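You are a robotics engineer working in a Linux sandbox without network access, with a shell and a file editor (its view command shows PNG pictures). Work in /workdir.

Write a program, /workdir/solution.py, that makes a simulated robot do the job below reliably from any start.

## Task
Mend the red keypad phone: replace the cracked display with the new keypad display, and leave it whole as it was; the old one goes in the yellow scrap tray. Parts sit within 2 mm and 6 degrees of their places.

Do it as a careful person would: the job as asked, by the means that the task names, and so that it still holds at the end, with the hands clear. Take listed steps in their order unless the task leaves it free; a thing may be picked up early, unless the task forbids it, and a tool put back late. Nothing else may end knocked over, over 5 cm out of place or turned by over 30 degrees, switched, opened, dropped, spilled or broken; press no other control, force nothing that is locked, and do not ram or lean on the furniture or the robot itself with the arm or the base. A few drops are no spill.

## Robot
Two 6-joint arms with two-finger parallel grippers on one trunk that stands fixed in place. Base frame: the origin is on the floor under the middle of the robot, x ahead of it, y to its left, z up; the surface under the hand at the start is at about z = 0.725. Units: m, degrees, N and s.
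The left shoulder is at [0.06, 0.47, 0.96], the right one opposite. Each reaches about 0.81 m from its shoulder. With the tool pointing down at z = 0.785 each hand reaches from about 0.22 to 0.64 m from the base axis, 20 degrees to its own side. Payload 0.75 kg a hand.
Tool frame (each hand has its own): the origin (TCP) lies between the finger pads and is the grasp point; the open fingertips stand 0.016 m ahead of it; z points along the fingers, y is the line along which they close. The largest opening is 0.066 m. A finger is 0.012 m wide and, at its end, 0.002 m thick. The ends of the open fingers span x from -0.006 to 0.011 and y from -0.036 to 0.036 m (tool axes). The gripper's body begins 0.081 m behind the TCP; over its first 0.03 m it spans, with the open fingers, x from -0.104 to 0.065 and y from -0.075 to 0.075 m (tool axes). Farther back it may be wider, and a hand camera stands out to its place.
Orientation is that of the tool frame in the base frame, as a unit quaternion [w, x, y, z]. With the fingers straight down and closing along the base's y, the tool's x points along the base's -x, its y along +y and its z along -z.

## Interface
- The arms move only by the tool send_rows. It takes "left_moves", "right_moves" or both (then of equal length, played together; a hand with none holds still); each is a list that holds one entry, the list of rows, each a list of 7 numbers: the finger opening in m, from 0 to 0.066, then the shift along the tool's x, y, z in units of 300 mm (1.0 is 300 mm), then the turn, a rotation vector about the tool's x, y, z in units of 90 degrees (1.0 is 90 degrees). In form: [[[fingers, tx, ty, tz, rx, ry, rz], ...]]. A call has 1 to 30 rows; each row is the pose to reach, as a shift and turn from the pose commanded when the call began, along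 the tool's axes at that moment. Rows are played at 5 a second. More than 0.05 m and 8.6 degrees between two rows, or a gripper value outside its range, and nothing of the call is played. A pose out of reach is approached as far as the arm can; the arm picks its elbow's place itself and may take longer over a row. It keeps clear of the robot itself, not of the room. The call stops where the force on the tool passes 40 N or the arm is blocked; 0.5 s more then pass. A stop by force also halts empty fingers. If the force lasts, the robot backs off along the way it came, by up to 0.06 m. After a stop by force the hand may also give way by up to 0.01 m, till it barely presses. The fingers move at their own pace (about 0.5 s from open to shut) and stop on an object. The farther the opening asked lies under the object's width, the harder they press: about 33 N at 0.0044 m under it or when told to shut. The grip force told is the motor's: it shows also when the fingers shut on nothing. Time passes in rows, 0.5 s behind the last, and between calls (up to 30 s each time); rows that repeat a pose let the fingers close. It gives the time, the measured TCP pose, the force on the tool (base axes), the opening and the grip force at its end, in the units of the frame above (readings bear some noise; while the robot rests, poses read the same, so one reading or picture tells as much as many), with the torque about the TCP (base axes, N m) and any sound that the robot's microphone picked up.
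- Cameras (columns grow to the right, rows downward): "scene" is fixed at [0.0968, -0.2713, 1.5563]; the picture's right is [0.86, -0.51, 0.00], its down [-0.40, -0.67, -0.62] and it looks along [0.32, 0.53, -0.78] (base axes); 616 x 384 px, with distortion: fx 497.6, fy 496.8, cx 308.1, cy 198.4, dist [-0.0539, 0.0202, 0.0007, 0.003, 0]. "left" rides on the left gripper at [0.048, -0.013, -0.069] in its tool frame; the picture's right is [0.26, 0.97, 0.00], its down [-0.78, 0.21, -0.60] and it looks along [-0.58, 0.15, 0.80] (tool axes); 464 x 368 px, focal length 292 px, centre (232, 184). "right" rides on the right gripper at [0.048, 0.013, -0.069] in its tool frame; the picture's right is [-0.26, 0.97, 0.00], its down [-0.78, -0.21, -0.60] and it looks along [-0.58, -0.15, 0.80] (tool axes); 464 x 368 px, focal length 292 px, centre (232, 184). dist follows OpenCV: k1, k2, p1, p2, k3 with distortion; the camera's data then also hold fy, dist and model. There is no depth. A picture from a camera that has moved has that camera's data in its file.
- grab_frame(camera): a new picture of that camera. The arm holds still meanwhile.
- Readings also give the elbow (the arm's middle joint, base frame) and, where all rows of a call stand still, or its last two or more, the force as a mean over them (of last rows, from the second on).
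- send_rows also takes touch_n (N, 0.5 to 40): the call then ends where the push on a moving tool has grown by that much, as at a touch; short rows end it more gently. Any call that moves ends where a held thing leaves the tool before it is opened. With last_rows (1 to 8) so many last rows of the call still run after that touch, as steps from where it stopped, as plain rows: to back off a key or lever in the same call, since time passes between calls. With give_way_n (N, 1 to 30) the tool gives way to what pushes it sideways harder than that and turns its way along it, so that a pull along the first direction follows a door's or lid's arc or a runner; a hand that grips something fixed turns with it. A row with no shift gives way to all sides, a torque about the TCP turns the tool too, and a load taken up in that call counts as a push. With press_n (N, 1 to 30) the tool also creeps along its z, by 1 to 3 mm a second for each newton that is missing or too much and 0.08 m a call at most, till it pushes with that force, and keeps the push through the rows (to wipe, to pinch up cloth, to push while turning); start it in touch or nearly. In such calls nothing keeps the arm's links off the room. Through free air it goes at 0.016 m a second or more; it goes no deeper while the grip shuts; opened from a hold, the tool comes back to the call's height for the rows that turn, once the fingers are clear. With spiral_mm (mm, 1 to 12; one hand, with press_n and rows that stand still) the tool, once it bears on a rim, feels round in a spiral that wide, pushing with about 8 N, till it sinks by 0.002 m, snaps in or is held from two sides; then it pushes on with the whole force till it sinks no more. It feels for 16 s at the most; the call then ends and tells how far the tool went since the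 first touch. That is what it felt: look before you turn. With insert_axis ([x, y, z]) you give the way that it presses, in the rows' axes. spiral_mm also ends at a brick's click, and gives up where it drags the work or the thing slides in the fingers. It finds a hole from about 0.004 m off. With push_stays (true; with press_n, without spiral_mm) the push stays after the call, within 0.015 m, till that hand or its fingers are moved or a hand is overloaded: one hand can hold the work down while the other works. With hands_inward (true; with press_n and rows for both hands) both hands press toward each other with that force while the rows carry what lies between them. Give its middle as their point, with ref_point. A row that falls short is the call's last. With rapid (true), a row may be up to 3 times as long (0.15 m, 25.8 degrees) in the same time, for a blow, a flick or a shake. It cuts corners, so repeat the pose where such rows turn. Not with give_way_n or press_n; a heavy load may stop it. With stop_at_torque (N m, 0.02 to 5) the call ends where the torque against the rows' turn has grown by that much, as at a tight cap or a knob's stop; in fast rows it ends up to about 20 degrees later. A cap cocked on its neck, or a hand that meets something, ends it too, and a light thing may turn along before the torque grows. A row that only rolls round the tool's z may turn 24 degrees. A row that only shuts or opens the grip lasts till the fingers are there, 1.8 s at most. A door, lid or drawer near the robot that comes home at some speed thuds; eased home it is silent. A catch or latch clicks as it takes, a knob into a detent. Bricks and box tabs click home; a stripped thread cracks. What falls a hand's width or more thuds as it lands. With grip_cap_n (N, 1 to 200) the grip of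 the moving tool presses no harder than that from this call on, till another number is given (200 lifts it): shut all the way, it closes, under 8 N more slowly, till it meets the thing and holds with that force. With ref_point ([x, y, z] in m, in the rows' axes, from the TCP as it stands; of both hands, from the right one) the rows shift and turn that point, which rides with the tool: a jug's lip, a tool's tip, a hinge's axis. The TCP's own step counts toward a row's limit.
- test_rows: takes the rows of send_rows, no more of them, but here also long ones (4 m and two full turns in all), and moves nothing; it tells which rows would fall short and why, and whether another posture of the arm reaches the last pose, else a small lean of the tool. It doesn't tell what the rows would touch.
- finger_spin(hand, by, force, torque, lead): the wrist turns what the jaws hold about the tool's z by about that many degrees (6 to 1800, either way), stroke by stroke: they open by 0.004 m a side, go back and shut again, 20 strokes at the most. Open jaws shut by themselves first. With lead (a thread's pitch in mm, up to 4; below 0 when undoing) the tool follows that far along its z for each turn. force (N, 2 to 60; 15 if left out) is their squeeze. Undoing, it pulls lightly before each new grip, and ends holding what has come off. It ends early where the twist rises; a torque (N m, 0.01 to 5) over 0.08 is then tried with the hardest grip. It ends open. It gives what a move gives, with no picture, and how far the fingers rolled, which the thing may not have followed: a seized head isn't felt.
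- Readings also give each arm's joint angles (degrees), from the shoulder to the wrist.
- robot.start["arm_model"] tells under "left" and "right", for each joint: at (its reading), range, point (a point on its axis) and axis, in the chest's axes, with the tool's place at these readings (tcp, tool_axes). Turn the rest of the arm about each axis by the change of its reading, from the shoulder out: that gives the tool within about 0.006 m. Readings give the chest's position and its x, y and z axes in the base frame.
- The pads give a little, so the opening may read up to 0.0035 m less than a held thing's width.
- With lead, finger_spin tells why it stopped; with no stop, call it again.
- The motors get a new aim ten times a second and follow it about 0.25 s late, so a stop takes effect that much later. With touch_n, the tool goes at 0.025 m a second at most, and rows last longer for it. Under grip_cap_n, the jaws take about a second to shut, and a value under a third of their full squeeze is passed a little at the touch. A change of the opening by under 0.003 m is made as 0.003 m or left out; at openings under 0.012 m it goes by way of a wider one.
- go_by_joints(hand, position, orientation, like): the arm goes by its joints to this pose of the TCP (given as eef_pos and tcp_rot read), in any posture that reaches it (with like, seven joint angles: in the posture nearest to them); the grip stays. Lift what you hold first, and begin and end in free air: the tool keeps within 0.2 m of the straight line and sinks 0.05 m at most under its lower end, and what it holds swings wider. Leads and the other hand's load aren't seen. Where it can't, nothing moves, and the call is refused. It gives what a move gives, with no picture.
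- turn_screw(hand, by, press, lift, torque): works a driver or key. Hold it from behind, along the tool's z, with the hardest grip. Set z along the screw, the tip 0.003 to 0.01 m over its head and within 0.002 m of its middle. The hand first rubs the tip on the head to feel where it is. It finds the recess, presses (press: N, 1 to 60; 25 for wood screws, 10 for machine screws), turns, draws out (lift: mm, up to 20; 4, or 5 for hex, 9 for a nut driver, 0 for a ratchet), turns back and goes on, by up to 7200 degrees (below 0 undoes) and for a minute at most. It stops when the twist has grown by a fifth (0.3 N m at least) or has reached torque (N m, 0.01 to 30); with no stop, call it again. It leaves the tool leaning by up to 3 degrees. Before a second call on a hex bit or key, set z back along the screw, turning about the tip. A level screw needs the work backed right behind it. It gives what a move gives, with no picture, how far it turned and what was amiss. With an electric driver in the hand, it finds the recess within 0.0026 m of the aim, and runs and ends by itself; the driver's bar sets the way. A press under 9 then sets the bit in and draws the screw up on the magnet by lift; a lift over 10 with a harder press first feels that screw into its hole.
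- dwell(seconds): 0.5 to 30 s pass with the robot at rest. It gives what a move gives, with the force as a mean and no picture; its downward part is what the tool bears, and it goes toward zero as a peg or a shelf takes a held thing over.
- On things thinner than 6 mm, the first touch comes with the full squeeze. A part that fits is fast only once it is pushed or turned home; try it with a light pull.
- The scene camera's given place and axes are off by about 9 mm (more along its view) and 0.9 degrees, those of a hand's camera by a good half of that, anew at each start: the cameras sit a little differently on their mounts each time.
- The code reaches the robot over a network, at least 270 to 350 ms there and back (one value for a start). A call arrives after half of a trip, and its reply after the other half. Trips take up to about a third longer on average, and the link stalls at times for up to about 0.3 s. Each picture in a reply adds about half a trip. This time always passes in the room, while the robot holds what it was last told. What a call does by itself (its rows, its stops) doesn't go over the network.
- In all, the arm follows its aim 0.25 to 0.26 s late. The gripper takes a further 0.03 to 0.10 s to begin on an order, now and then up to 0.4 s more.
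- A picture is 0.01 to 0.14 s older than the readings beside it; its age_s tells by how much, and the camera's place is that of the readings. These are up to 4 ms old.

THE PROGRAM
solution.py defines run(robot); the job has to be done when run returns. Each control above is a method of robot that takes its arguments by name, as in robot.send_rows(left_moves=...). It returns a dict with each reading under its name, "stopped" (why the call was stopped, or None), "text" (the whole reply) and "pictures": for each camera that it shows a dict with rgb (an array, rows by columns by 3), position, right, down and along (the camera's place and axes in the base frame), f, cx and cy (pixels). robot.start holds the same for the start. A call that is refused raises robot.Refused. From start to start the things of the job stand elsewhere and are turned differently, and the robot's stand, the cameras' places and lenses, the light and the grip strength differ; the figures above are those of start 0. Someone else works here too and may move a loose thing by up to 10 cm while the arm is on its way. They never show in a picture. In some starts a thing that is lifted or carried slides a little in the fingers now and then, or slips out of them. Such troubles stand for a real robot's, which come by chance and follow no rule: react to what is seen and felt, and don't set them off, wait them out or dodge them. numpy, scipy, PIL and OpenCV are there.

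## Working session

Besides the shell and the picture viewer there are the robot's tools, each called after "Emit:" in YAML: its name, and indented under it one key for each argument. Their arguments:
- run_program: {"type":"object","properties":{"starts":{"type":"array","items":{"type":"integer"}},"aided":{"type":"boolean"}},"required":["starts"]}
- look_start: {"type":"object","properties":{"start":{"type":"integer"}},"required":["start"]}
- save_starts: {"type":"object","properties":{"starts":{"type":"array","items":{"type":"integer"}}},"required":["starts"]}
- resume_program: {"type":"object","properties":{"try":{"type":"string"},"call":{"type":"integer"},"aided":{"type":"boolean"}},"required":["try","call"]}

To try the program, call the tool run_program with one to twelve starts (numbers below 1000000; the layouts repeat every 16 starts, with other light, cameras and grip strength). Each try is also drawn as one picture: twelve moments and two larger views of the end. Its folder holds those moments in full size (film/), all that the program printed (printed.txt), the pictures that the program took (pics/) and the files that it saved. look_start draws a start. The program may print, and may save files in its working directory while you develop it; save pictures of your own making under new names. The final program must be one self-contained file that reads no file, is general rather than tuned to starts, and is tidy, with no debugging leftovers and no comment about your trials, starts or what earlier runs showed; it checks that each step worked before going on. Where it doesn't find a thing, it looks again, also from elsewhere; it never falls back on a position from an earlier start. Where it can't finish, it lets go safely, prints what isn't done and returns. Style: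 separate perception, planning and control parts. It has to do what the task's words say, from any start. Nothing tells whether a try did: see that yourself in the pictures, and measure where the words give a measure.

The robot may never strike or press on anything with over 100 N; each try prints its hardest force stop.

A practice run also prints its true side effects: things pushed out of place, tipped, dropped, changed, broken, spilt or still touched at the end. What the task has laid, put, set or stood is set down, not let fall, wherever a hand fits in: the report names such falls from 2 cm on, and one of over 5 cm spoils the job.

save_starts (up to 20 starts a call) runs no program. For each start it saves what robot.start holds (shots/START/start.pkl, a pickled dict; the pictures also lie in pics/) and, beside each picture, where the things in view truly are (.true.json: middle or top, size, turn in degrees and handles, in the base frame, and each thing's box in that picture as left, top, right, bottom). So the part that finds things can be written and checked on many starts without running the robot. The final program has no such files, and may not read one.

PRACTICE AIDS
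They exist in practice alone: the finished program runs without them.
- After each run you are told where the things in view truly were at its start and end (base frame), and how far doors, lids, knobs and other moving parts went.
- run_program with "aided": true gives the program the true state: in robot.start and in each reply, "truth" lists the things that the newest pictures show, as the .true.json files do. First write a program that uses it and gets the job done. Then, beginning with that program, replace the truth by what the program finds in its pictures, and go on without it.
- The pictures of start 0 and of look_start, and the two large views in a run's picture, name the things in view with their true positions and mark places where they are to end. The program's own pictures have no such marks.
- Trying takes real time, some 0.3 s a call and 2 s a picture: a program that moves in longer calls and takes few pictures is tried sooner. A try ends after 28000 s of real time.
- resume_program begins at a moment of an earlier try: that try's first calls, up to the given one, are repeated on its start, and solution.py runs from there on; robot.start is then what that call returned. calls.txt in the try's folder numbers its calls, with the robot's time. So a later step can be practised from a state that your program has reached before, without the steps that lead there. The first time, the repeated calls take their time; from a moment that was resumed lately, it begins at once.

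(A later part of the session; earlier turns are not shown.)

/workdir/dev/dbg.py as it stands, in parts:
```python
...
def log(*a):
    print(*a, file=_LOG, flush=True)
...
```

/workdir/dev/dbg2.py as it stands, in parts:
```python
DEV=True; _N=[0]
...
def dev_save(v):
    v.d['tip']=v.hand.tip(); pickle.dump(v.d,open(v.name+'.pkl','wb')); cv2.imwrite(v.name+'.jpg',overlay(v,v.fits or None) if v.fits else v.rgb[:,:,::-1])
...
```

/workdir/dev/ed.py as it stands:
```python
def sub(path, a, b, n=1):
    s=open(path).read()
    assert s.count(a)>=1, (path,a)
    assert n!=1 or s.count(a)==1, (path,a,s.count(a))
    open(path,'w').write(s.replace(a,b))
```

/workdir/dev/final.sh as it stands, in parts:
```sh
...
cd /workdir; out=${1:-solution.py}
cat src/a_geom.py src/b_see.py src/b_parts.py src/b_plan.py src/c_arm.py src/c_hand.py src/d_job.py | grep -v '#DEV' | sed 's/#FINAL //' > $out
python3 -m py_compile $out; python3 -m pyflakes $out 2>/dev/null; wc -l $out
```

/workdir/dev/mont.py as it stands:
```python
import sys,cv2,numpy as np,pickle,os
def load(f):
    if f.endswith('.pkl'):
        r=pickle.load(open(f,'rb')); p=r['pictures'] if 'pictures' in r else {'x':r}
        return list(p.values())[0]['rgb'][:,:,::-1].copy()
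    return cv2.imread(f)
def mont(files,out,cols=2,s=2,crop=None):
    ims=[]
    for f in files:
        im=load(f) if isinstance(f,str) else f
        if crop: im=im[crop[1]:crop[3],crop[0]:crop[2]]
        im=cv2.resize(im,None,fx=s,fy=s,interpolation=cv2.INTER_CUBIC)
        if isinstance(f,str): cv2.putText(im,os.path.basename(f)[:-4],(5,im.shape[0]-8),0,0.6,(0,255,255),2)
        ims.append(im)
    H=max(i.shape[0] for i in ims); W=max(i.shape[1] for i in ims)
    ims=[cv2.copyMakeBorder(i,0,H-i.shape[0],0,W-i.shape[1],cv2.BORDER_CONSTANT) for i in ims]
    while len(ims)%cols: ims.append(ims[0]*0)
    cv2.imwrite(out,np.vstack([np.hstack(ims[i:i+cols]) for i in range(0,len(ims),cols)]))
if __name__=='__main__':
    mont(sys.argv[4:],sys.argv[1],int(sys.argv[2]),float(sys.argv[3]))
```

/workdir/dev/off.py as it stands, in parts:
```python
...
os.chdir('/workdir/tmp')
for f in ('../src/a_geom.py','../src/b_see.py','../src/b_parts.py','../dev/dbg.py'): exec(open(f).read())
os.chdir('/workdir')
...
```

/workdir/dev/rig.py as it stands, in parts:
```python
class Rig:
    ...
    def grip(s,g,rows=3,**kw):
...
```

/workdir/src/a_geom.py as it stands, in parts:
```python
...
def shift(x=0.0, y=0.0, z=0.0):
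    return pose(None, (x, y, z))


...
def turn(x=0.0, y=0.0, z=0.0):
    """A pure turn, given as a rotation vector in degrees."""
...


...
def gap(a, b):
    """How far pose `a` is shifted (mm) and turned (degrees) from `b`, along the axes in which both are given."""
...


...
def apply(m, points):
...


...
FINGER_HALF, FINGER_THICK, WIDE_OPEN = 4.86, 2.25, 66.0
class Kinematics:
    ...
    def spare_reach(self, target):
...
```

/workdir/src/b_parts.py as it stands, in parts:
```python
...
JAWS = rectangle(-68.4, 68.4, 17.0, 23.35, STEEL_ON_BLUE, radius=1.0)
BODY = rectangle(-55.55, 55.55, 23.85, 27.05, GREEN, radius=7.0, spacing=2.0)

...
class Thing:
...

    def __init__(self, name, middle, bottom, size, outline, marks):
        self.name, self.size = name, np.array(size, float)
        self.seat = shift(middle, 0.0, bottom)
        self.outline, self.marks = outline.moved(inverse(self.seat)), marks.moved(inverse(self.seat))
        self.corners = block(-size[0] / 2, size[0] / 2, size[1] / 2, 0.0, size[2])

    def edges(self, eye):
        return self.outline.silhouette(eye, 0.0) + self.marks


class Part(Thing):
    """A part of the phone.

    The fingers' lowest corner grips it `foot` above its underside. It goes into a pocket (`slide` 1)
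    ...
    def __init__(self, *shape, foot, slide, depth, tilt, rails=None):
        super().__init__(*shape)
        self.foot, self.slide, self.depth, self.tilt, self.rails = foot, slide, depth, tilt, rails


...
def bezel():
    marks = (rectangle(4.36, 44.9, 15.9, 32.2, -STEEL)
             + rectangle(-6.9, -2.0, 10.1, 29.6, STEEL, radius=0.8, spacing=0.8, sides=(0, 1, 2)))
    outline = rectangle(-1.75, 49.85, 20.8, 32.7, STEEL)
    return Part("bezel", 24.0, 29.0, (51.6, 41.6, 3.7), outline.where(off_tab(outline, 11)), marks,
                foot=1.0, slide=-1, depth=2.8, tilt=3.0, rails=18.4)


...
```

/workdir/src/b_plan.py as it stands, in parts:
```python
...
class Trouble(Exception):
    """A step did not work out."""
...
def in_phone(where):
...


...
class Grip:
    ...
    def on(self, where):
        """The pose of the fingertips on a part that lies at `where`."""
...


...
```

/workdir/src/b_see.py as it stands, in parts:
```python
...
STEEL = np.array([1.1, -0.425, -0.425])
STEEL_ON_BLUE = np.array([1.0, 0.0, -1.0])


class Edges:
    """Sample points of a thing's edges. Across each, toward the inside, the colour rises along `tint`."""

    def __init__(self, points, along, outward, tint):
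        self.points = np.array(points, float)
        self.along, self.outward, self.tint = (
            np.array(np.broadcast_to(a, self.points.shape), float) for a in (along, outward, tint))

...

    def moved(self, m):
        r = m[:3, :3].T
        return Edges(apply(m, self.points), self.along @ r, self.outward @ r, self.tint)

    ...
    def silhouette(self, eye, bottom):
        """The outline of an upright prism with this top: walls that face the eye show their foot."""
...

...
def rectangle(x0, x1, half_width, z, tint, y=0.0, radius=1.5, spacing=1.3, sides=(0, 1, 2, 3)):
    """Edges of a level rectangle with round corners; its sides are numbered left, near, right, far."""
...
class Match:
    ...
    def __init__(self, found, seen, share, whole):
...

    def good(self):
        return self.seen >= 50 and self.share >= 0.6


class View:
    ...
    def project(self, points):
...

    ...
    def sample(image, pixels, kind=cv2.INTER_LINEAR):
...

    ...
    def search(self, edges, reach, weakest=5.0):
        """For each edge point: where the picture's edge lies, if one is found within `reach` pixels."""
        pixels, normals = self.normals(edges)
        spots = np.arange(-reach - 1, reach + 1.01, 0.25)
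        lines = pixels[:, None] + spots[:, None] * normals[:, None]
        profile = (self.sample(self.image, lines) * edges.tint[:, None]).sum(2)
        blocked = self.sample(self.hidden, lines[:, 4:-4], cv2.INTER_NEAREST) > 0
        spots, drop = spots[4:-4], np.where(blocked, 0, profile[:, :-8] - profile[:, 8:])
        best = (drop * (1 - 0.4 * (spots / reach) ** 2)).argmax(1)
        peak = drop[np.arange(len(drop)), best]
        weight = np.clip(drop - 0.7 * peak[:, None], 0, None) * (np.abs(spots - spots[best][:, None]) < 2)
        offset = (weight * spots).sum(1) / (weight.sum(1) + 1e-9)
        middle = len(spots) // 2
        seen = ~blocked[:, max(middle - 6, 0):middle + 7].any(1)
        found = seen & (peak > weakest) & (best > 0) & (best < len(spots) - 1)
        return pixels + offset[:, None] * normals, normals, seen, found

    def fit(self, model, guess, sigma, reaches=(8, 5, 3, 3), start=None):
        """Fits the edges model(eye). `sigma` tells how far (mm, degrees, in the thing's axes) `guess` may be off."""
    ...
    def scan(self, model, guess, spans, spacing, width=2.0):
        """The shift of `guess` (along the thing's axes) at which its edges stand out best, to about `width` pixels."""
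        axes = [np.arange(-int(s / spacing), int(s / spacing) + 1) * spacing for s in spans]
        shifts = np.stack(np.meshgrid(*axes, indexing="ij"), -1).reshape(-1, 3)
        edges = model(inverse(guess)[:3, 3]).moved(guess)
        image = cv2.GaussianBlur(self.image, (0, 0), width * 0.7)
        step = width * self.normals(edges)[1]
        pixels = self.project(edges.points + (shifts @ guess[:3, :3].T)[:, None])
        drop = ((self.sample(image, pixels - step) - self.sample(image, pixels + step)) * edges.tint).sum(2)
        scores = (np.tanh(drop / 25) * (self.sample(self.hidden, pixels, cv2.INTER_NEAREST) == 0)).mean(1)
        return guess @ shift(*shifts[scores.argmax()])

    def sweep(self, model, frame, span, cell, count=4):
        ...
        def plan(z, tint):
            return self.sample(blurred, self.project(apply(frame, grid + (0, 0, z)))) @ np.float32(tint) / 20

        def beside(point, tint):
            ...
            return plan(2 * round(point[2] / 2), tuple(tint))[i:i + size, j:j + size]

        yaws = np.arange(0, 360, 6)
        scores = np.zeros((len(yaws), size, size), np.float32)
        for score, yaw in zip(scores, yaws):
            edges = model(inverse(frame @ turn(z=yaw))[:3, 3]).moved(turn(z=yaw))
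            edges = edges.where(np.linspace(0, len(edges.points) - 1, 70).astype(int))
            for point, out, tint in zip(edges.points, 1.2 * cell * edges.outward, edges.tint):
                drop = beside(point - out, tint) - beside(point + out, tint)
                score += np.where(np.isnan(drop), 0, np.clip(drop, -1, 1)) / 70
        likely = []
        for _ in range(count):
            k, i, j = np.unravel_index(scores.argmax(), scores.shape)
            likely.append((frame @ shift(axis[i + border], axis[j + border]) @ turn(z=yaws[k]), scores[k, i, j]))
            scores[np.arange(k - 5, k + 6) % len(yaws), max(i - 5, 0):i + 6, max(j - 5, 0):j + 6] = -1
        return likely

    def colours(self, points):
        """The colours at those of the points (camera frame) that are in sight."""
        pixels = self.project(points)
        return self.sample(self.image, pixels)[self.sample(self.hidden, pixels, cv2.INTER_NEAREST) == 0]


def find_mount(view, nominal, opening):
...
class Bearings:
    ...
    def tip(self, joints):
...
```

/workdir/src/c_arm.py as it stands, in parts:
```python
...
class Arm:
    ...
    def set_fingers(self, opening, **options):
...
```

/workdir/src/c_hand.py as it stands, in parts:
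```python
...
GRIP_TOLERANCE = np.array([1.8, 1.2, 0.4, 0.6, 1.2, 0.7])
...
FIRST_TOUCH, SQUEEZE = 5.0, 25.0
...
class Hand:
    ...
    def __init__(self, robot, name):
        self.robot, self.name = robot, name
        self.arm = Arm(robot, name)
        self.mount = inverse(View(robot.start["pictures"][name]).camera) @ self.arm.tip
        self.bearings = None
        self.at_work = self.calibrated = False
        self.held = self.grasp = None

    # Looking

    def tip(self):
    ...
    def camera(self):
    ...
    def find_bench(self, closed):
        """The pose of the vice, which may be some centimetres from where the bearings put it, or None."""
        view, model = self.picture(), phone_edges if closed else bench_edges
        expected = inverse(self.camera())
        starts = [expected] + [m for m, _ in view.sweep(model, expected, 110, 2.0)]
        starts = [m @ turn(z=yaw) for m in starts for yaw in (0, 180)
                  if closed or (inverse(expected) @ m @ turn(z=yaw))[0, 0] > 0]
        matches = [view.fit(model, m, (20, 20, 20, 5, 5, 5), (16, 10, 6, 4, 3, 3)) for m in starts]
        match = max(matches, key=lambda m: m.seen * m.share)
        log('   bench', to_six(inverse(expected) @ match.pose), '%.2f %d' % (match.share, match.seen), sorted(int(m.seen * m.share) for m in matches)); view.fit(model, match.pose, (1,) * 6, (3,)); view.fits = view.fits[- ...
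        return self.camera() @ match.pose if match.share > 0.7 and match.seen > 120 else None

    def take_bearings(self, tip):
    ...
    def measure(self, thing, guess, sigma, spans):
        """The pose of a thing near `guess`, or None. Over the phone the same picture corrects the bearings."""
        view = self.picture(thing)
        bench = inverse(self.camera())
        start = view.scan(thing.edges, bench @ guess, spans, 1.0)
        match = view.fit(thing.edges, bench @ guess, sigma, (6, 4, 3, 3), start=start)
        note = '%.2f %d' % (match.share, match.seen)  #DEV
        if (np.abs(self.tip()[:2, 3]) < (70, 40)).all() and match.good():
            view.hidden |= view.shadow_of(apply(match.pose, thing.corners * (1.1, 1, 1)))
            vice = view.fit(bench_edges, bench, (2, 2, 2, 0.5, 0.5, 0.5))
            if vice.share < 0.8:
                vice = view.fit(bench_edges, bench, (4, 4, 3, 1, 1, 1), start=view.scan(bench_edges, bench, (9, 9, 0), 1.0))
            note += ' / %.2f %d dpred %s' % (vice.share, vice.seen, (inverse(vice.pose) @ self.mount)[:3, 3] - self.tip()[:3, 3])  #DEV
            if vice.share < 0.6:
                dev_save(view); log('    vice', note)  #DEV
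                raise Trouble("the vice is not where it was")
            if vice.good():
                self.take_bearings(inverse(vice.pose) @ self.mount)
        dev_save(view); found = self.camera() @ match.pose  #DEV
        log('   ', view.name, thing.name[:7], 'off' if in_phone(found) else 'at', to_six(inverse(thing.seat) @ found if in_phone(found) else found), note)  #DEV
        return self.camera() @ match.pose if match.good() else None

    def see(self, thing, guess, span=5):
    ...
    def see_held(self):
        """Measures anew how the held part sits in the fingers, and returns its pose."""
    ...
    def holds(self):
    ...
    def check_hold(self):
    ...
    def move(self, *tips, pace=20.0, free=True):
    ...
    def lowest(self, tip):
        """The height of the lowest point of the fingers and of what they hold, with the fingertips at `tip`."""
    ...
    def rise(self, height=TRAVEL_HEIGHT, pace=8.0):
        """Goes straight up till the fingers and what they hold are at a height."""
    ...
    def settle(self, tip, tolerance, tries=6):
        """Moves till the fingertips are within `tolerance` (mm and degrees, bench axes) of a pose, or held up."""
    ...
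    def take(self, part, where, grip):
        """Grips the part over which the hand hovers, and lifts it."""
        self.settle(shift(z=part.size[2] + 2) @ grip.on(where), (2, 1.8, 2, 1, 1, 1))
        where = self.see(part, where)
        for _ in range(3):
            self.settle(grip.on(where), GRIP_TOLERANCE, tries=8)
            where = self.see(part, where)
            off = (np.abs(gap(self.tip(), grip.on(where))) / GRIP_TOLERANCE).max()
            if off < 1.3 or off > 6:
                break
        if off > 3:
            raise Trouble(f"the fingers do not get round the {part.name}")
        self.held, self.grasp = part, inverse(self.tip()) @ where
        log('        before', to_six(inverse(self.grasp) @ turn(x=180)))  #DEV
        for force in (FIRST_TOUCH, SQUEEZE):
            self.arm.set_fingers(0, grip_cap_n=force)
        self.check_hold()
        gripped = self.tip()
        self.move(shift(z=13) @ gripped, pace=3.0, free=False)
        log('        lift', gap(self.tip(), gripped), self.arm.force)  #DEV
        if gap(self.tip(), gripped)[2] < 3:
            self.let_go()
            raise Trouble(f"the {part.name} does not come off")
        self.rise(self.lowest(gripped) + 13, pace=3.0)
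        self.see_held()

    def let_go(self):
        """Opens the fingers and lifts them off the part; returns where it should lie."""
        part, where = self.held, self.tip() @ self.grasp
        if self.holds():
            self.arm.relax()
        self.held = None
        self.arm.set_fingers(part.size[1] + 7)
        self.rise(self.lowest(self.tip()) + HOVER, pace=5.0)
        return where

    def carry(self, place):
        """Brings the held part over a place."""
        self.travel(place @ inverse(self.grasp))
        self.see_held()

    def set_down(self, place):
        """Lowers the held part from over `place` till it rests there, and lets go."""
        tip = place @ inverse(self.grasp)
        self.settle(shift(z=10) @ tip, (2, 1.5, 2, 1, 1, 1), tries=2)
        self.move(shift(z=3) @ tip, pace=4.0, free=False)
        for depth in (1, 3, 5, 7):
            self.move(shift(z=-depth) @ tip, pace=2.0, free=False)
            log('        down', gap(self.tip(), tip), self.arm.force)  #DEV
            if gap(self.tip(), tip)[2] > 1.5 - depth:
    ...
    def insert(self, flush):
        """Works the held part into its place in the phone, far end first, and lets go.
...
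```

```bash
cd /workdir; python3 - <<'EOF'
import sys; sys.path.insert(0,'dev')
from ed import sub
sub('src/b_parts.py','foot=1.0, slide=-1','foot=0.3, slide=-1')
sub('src/c_hand.py','''        self.settle(shift(z=part.size[2] + 2) @ grip.on(where), (2, 1.8, 2, 1, 1, 1))
        where = self.see(part, where)
        for _ in range(3):
            self.settle(grip.on(where), GRIP_TOLERANCE, tries=8)
            where = self.see(part, where)
            off = (np.abs(gap(self.tip(), grip.on(where))) / GRIP_TOLERANCE).max()
''','''        self.settle(shift(z=part.size[2] + 2) @ grip.on(where), (2, 1.8, 2, 1, 1, 1))
        where = self.see(part, where)
        for _ in range(4):
            self.settle(shift(z=self.trim) @ grip.on(where), GRIP_TOLERANCE, tries=8)
            where = self.see(part, where)
            off = (np.abs(gap(self.tip(), shift(z=self.trim) @ grip.on(where))) / GRIP_TOLERANCE).max()
''')
sub('src/c_hand.py','''        for force in (FIRST_TOUCH, SQUEEZE):
            self.arm.set_fingers(0, grip_cap_n=force)
        self.check_hold()
''','''        self.squeeze()
        if not self.holds():
            self.trim = np.clip(self.trim + 0.4 * np.sign(self.arm.opening - part.size[1]), -0.8, 1.2)
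            raise Trouble(f"the fingers shut beside the {part.name}")
''')
sub('src/c_hand.py','''            self.let_go()
            raise Trouble(f"the {part.name} does not come off")
        self.rise(self.lowest(gripped) + 13, pace=3.0)
        self.see_held()
''','''            self.let_go()
            if part.rails and in_phone(where):
                self.pry(part, where, grip)
            raise Trouble(f"the {part.name} does not come off")
        self.rise(self.lowest(gripped) + 13, pace=3.0)
        self.see_held()

    def squeeze(self):
        for force in (FIRST_TOUCH, SQUEEZE):
            self.arm.set_fingers(0, grip_cap_n=force)

    def pry(self, part, where, grip):
        """Loosens a wedged part: pinches one side of it against the far side of the phone's body and rolls that side up."""
        def at(side, roll):
            return (shift(part.seat[0, 3], -side * BODY_HALF, BODY_FLANK - part.foot) @ turn(x=side * roll)
                    @ shift(y=side * (BODY_HALF + part.size[1] / 2) / 2) @ grip.tip)

        side = max((-1, 1), key=lambda side: self.arm.kin.spare_reach(self.bearings.bench @ at(side, 12)))
        self.arm.fingers = WIDE_OPEN
        for height, tolerance in ((12, 2.0), (0, (1.8, 0.8, 0.5, 1, 1, 1))):
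            self.see(part, where, 10)
            self.settle(shift(z=height) @ at(side, 6), tolerance)
        self.squeeze()
        try:
            self.move(at(side, 12), pace=1.5, free=False)
        finally:
            self.arm.set_fingers(WIDE_OPEN)
''')
sub('src/c_hand.py','''        self.held = self.grasp = None

''','''        self.held = self.grasp = None
        self.trim = 0.0  # how much higher to grip, as failed grips have shown

''')
sub('src/b_parts.py','''BODY = rectangle(-55.55, 55.55, 23.85, 27.05''','''BODY_HALF, BODY_FLANK = 23.85, 24.8
BODY = rectangle(-55.55, 55.55, BODY_HALF, 27.05''')

# polarity-free edges
sub('src/b_see.py','''STEEL_ON_BLUE = np.array([1.0, 0.0, -1.0])

''','''STEEL_ON_BLUE = np.array([1.0, 0.0, -1.0])
ANY = np.zeros(3)


def contrast(step, tint):
    """How much a step in colour rises along `tint`; for the tint ANY, its size."""
    return np.where(tint.any(-1), (step * tint).sum(-1), 0.5 * np.linalg.norm(step, axis=-1))

''')
sub('src/b_see.py','''    def moved(self, m):
        r = m''','''    def untinted(self):
        return Edges(self.points, self.along, self.outward, ANY)

    def moved(self, m):
        r = m''')
sub('src/b_see.py','''        profile = (self.sample(self.image, lines) * edges.tint[:, None]).sum(2)
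''','''        profile = self.sample(self.image, lines)
''')
sub('src/b_see.py','''np.where(blocked, 0, profile[:, :-8] - profile[:, 8:])''','''np.where(blocked, 0, contrast(profile[:, :-8] - profile[:, 8:], edges.tint[:, None]))''')
sub('src/b_see.py','''((self.sample(image, pixels - step) - self.sample(image, pixels + step)) * edges.tint).sum(2)''','''contrast(self.sample(image, pixels - step) - self.sample(image, pixels + step), edges.tint)''')
sub('src/b_see.py','''            return self.sample(blurred, self.project(apply(frame, grid + (0, 0, z)))) @ np.float32(tint) / 20
''','''            colours = self.sample(blurred, self.project(apply(frame, grid + (0, 0, z))))
            return colours @ np.float32(tint) / 20 if any(tint) else colours / 60
''')
sub('src/b_see.py','''                drop = beside(point - out, tint) - beside(point + out, tint)
''','''                drop = beside(point - out, tint) - beside(point + out, tint)
                drop = drop if tint.any() else np.linalg.norm(drop, axis=2)
''')
sub('src/b_see.py','''
    def colours(self, points):
        """The colours at those of the points (camera frame) that are in sight."""
        pixels = self.project(points)
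        return self.sample(self.image, pixels)[self.sample(self.hidden, pixels, cv2.INTER_NEAREST) == 0]
''','')
sub('src/b_parts.py','''    def edges(self, eye):
        return self.outline.silhouette(eye, 0.0) + self.marks
''','''    def edges(self, eye):
        return self.outline.silhouette(eye, 0.0) + self.marks

    def plain_edges(self, eye):
        """The edges as they show on a ground of any colour."""
        return self.outline.silhouette(eye, 0.0).untinted() + (self.marks.untinted() if self.hollow else self.marks)
''')
sub('src/b_parts.py','''    def __init__(self, name, middle, bottom, size, outline, marks):
        self.name, self.size = name, np.array(size, float)''','''    def __init__(self, name, middle, bottom, size, outline, marks, hollow=False):
        self.name, self.size, self.hollow = name, np.array(size, float), hollow''')
sub('src/b_parts.py','''        super().__init__(*shape)''','''        super().__init__(*shape, hollow=rails is not None)''')
sub('src/c_hand.py','''        start = view.scan(thing.edges, bench @ guess, spans, 1.0)
        match = view.fit(thing.edges, bench @ guess, sigma, (6, 4, 3, 3), start=start)
        note = '%.2f %d' % (match.share, match.seen)  #DEV
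        if (np.abs(self.tip()[:2, 3]) < (70, 40)).all() and match.good():
''','''        match = find_near(view, thing, bench @ guess, sigma, spans)
        if match is None: dev_save(view); log('   ', view.name, thing.name[:7], 'NOT SEEN')  #DEV
        if match is None:
            return None
        note = '%.2f %d' % (match.share, match.seen)  #DEV
        if (np.abs(self.tip()[:2, 3]) < (70, 40)).all():
''')
sub('src/c_hand.py','''        return self.camera() @ match.pose if match.good() else None
''','''        return self.camera() @ match.pose
''')
s=open('src/b_parts.py').read()
s+='''

def find_near(view, thing, guess, sigma, spans):
    """The match of a thing within `spans` of `guess` (camera frame), or None."""
    for model, least in ((thing.edges, 0.6), (thing.plain_edges, 0.75)):
        match = view.fit(model, guess, sigma, (6, 4, 3, 3), start=view.scan(model, guess, spans, 1.0))
        if match.good(least):
            if least > 0.6: log('      PLAIN')  #DEV
            return match
    return None
'''
open('src/b_parts.py','w').write(s)
sub('src/b_see.py','''    def good(self):
        return self.seen >= 50 and self.share >= 0.6''','''    def good(self, least=0.6):
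        return self.seen >= 50 and self.share >= least''')
EOF
sed -n '/^def spot/,/^class Repair/p' src/d_job.py; python3 dev/mont.py tmp/m.png 4 0.55 $(for i in 0 1 2 4 5 6 9 10; do ls shots/$i/pics/*scene.png | head -1; done)
```

```text
def spot(view, bench, thing, point, others):
    """The pose of a thing that a picture shows round `point` on the bench (camera frame), or None.

    What lies at the places of the `others` is not taken for it.
    """
    frames = [(shift(*point, 0 if thing is TRAY else 3), 150)]
    if thing is not TRAY and abs(point[1]) < 70:
        frames += [(shift(z=28), 60), (shift(z=12), 80)]
    matches = [view.fit(thing.edges, start, (5, 5, 1.5 if thing is TRAY else 6, 2, 2, 5), (6, 4, 3, 3))
               for frame, span in frames for start, score in view.sweep(thing.edges, bench @ frame, span, 2.0) if score > 0.35]
    log('   spot', view.name, thing.name, [(to_six(inverse(bench) @ m.pose).round(), '%.2f %.2f' % (m.share, m.whole)) for m in matches if m.good()])  #DEV
    matches = [m for m in matches if m.good() and m.share > 0.65 and m.whole > 0.5
               and not any(np.linalg.norm((inverse(bench) @ m.pose - other)[:2, 3]) < 12 for other in others)
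               and not any(rival.whole > m.whole and np.linalg.norm((rival.pose - m.pose)[:3, 3]) < 25 for rival in matches)]
    if thing in (OLD_DISPLAY, NEW_DISPLAY):
        matches = [m for m in matches if shows_cracks(view, m.pose) == (thing is OLD_DISPLAY)]
    return inverse(bench) @ max(matches, key=lambda m: m.whole).pose if matches else None


class Repair:
```

View /workdir/tmp/m.png

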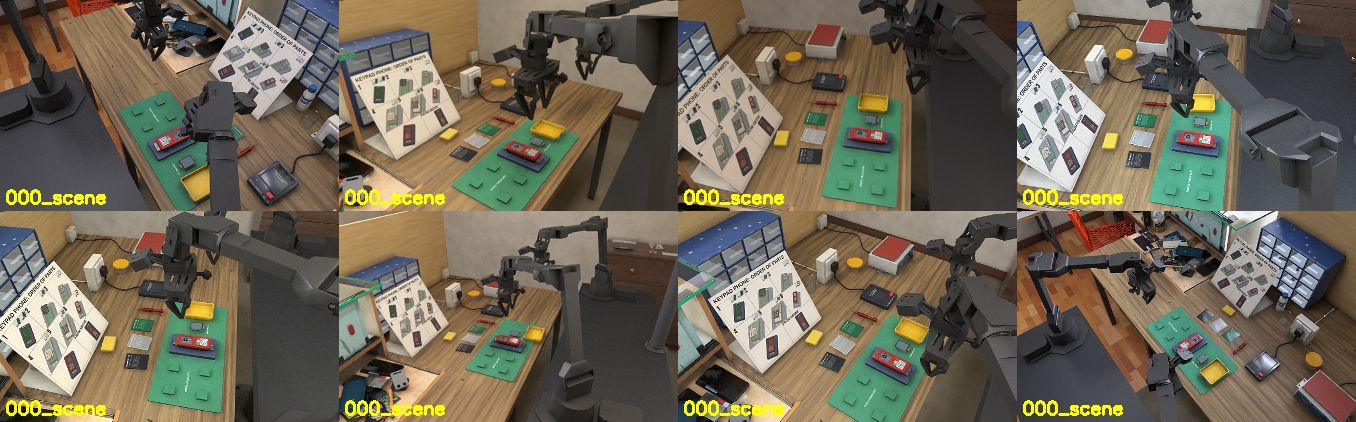

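```bash
cd /workdir; wc -l src/*.py dev/*.py dev/*.sh
```

```text
   157 src/a_geom.py
   108 src/b_parts.py
   184 src/b_plan.py
   279 src/b_see.py
   136 src/c_arm.py
   327 src/c_hand.py
   321 src/d_job.py
    45 dev/base.py
    31 dev/dbg.py
    37 dev/dbg2.py
    23 dev/e1.py
     7 dev/e10.py
     9 dev/e11.py
    17 dev/e12.py
     8 dev/e13.py
    11 dev/e14.py
    23 dev/e15.py
    13 dev/e16.py
    15 dev/e17.py
    10 dev/e18.py
    13 dev/e19.py
    25 dev/e2.py
    17 dev/e20.py
    18 dev/e21.py
    10 dev/e3.py
    29 dev/e30.py
    24 dev/e31.py
    21 dev/e4.py
    11 dev/e40.py
    33 dev/e41.py
     2 dev/e42.py
    30 dev/e43.py
    19 dev/e5.py
    14 dev/e6.py
    10 dev/e7.py
     6 dev/e8.py
    12 dev/e9.py
     5 dev/ed.py
    33 dev/geo.py
    17 dev/grasps.py
    31 dev/kin.py
     1 dev/m0.py
    11 dev/m1.py
    22 dev/m2.py
    20 dev/mont.py
    35 dev/off.py
    19 dev/plot.py
   115 dev/rig.py
    11 dev/settles.py
    54 dev/vis.py
     2 dev/build.sh
     5 dev/final.sh
     2 dev/last.sh
     5 dev/res.sh
     4 dev/sum.sh
  2447 total
```

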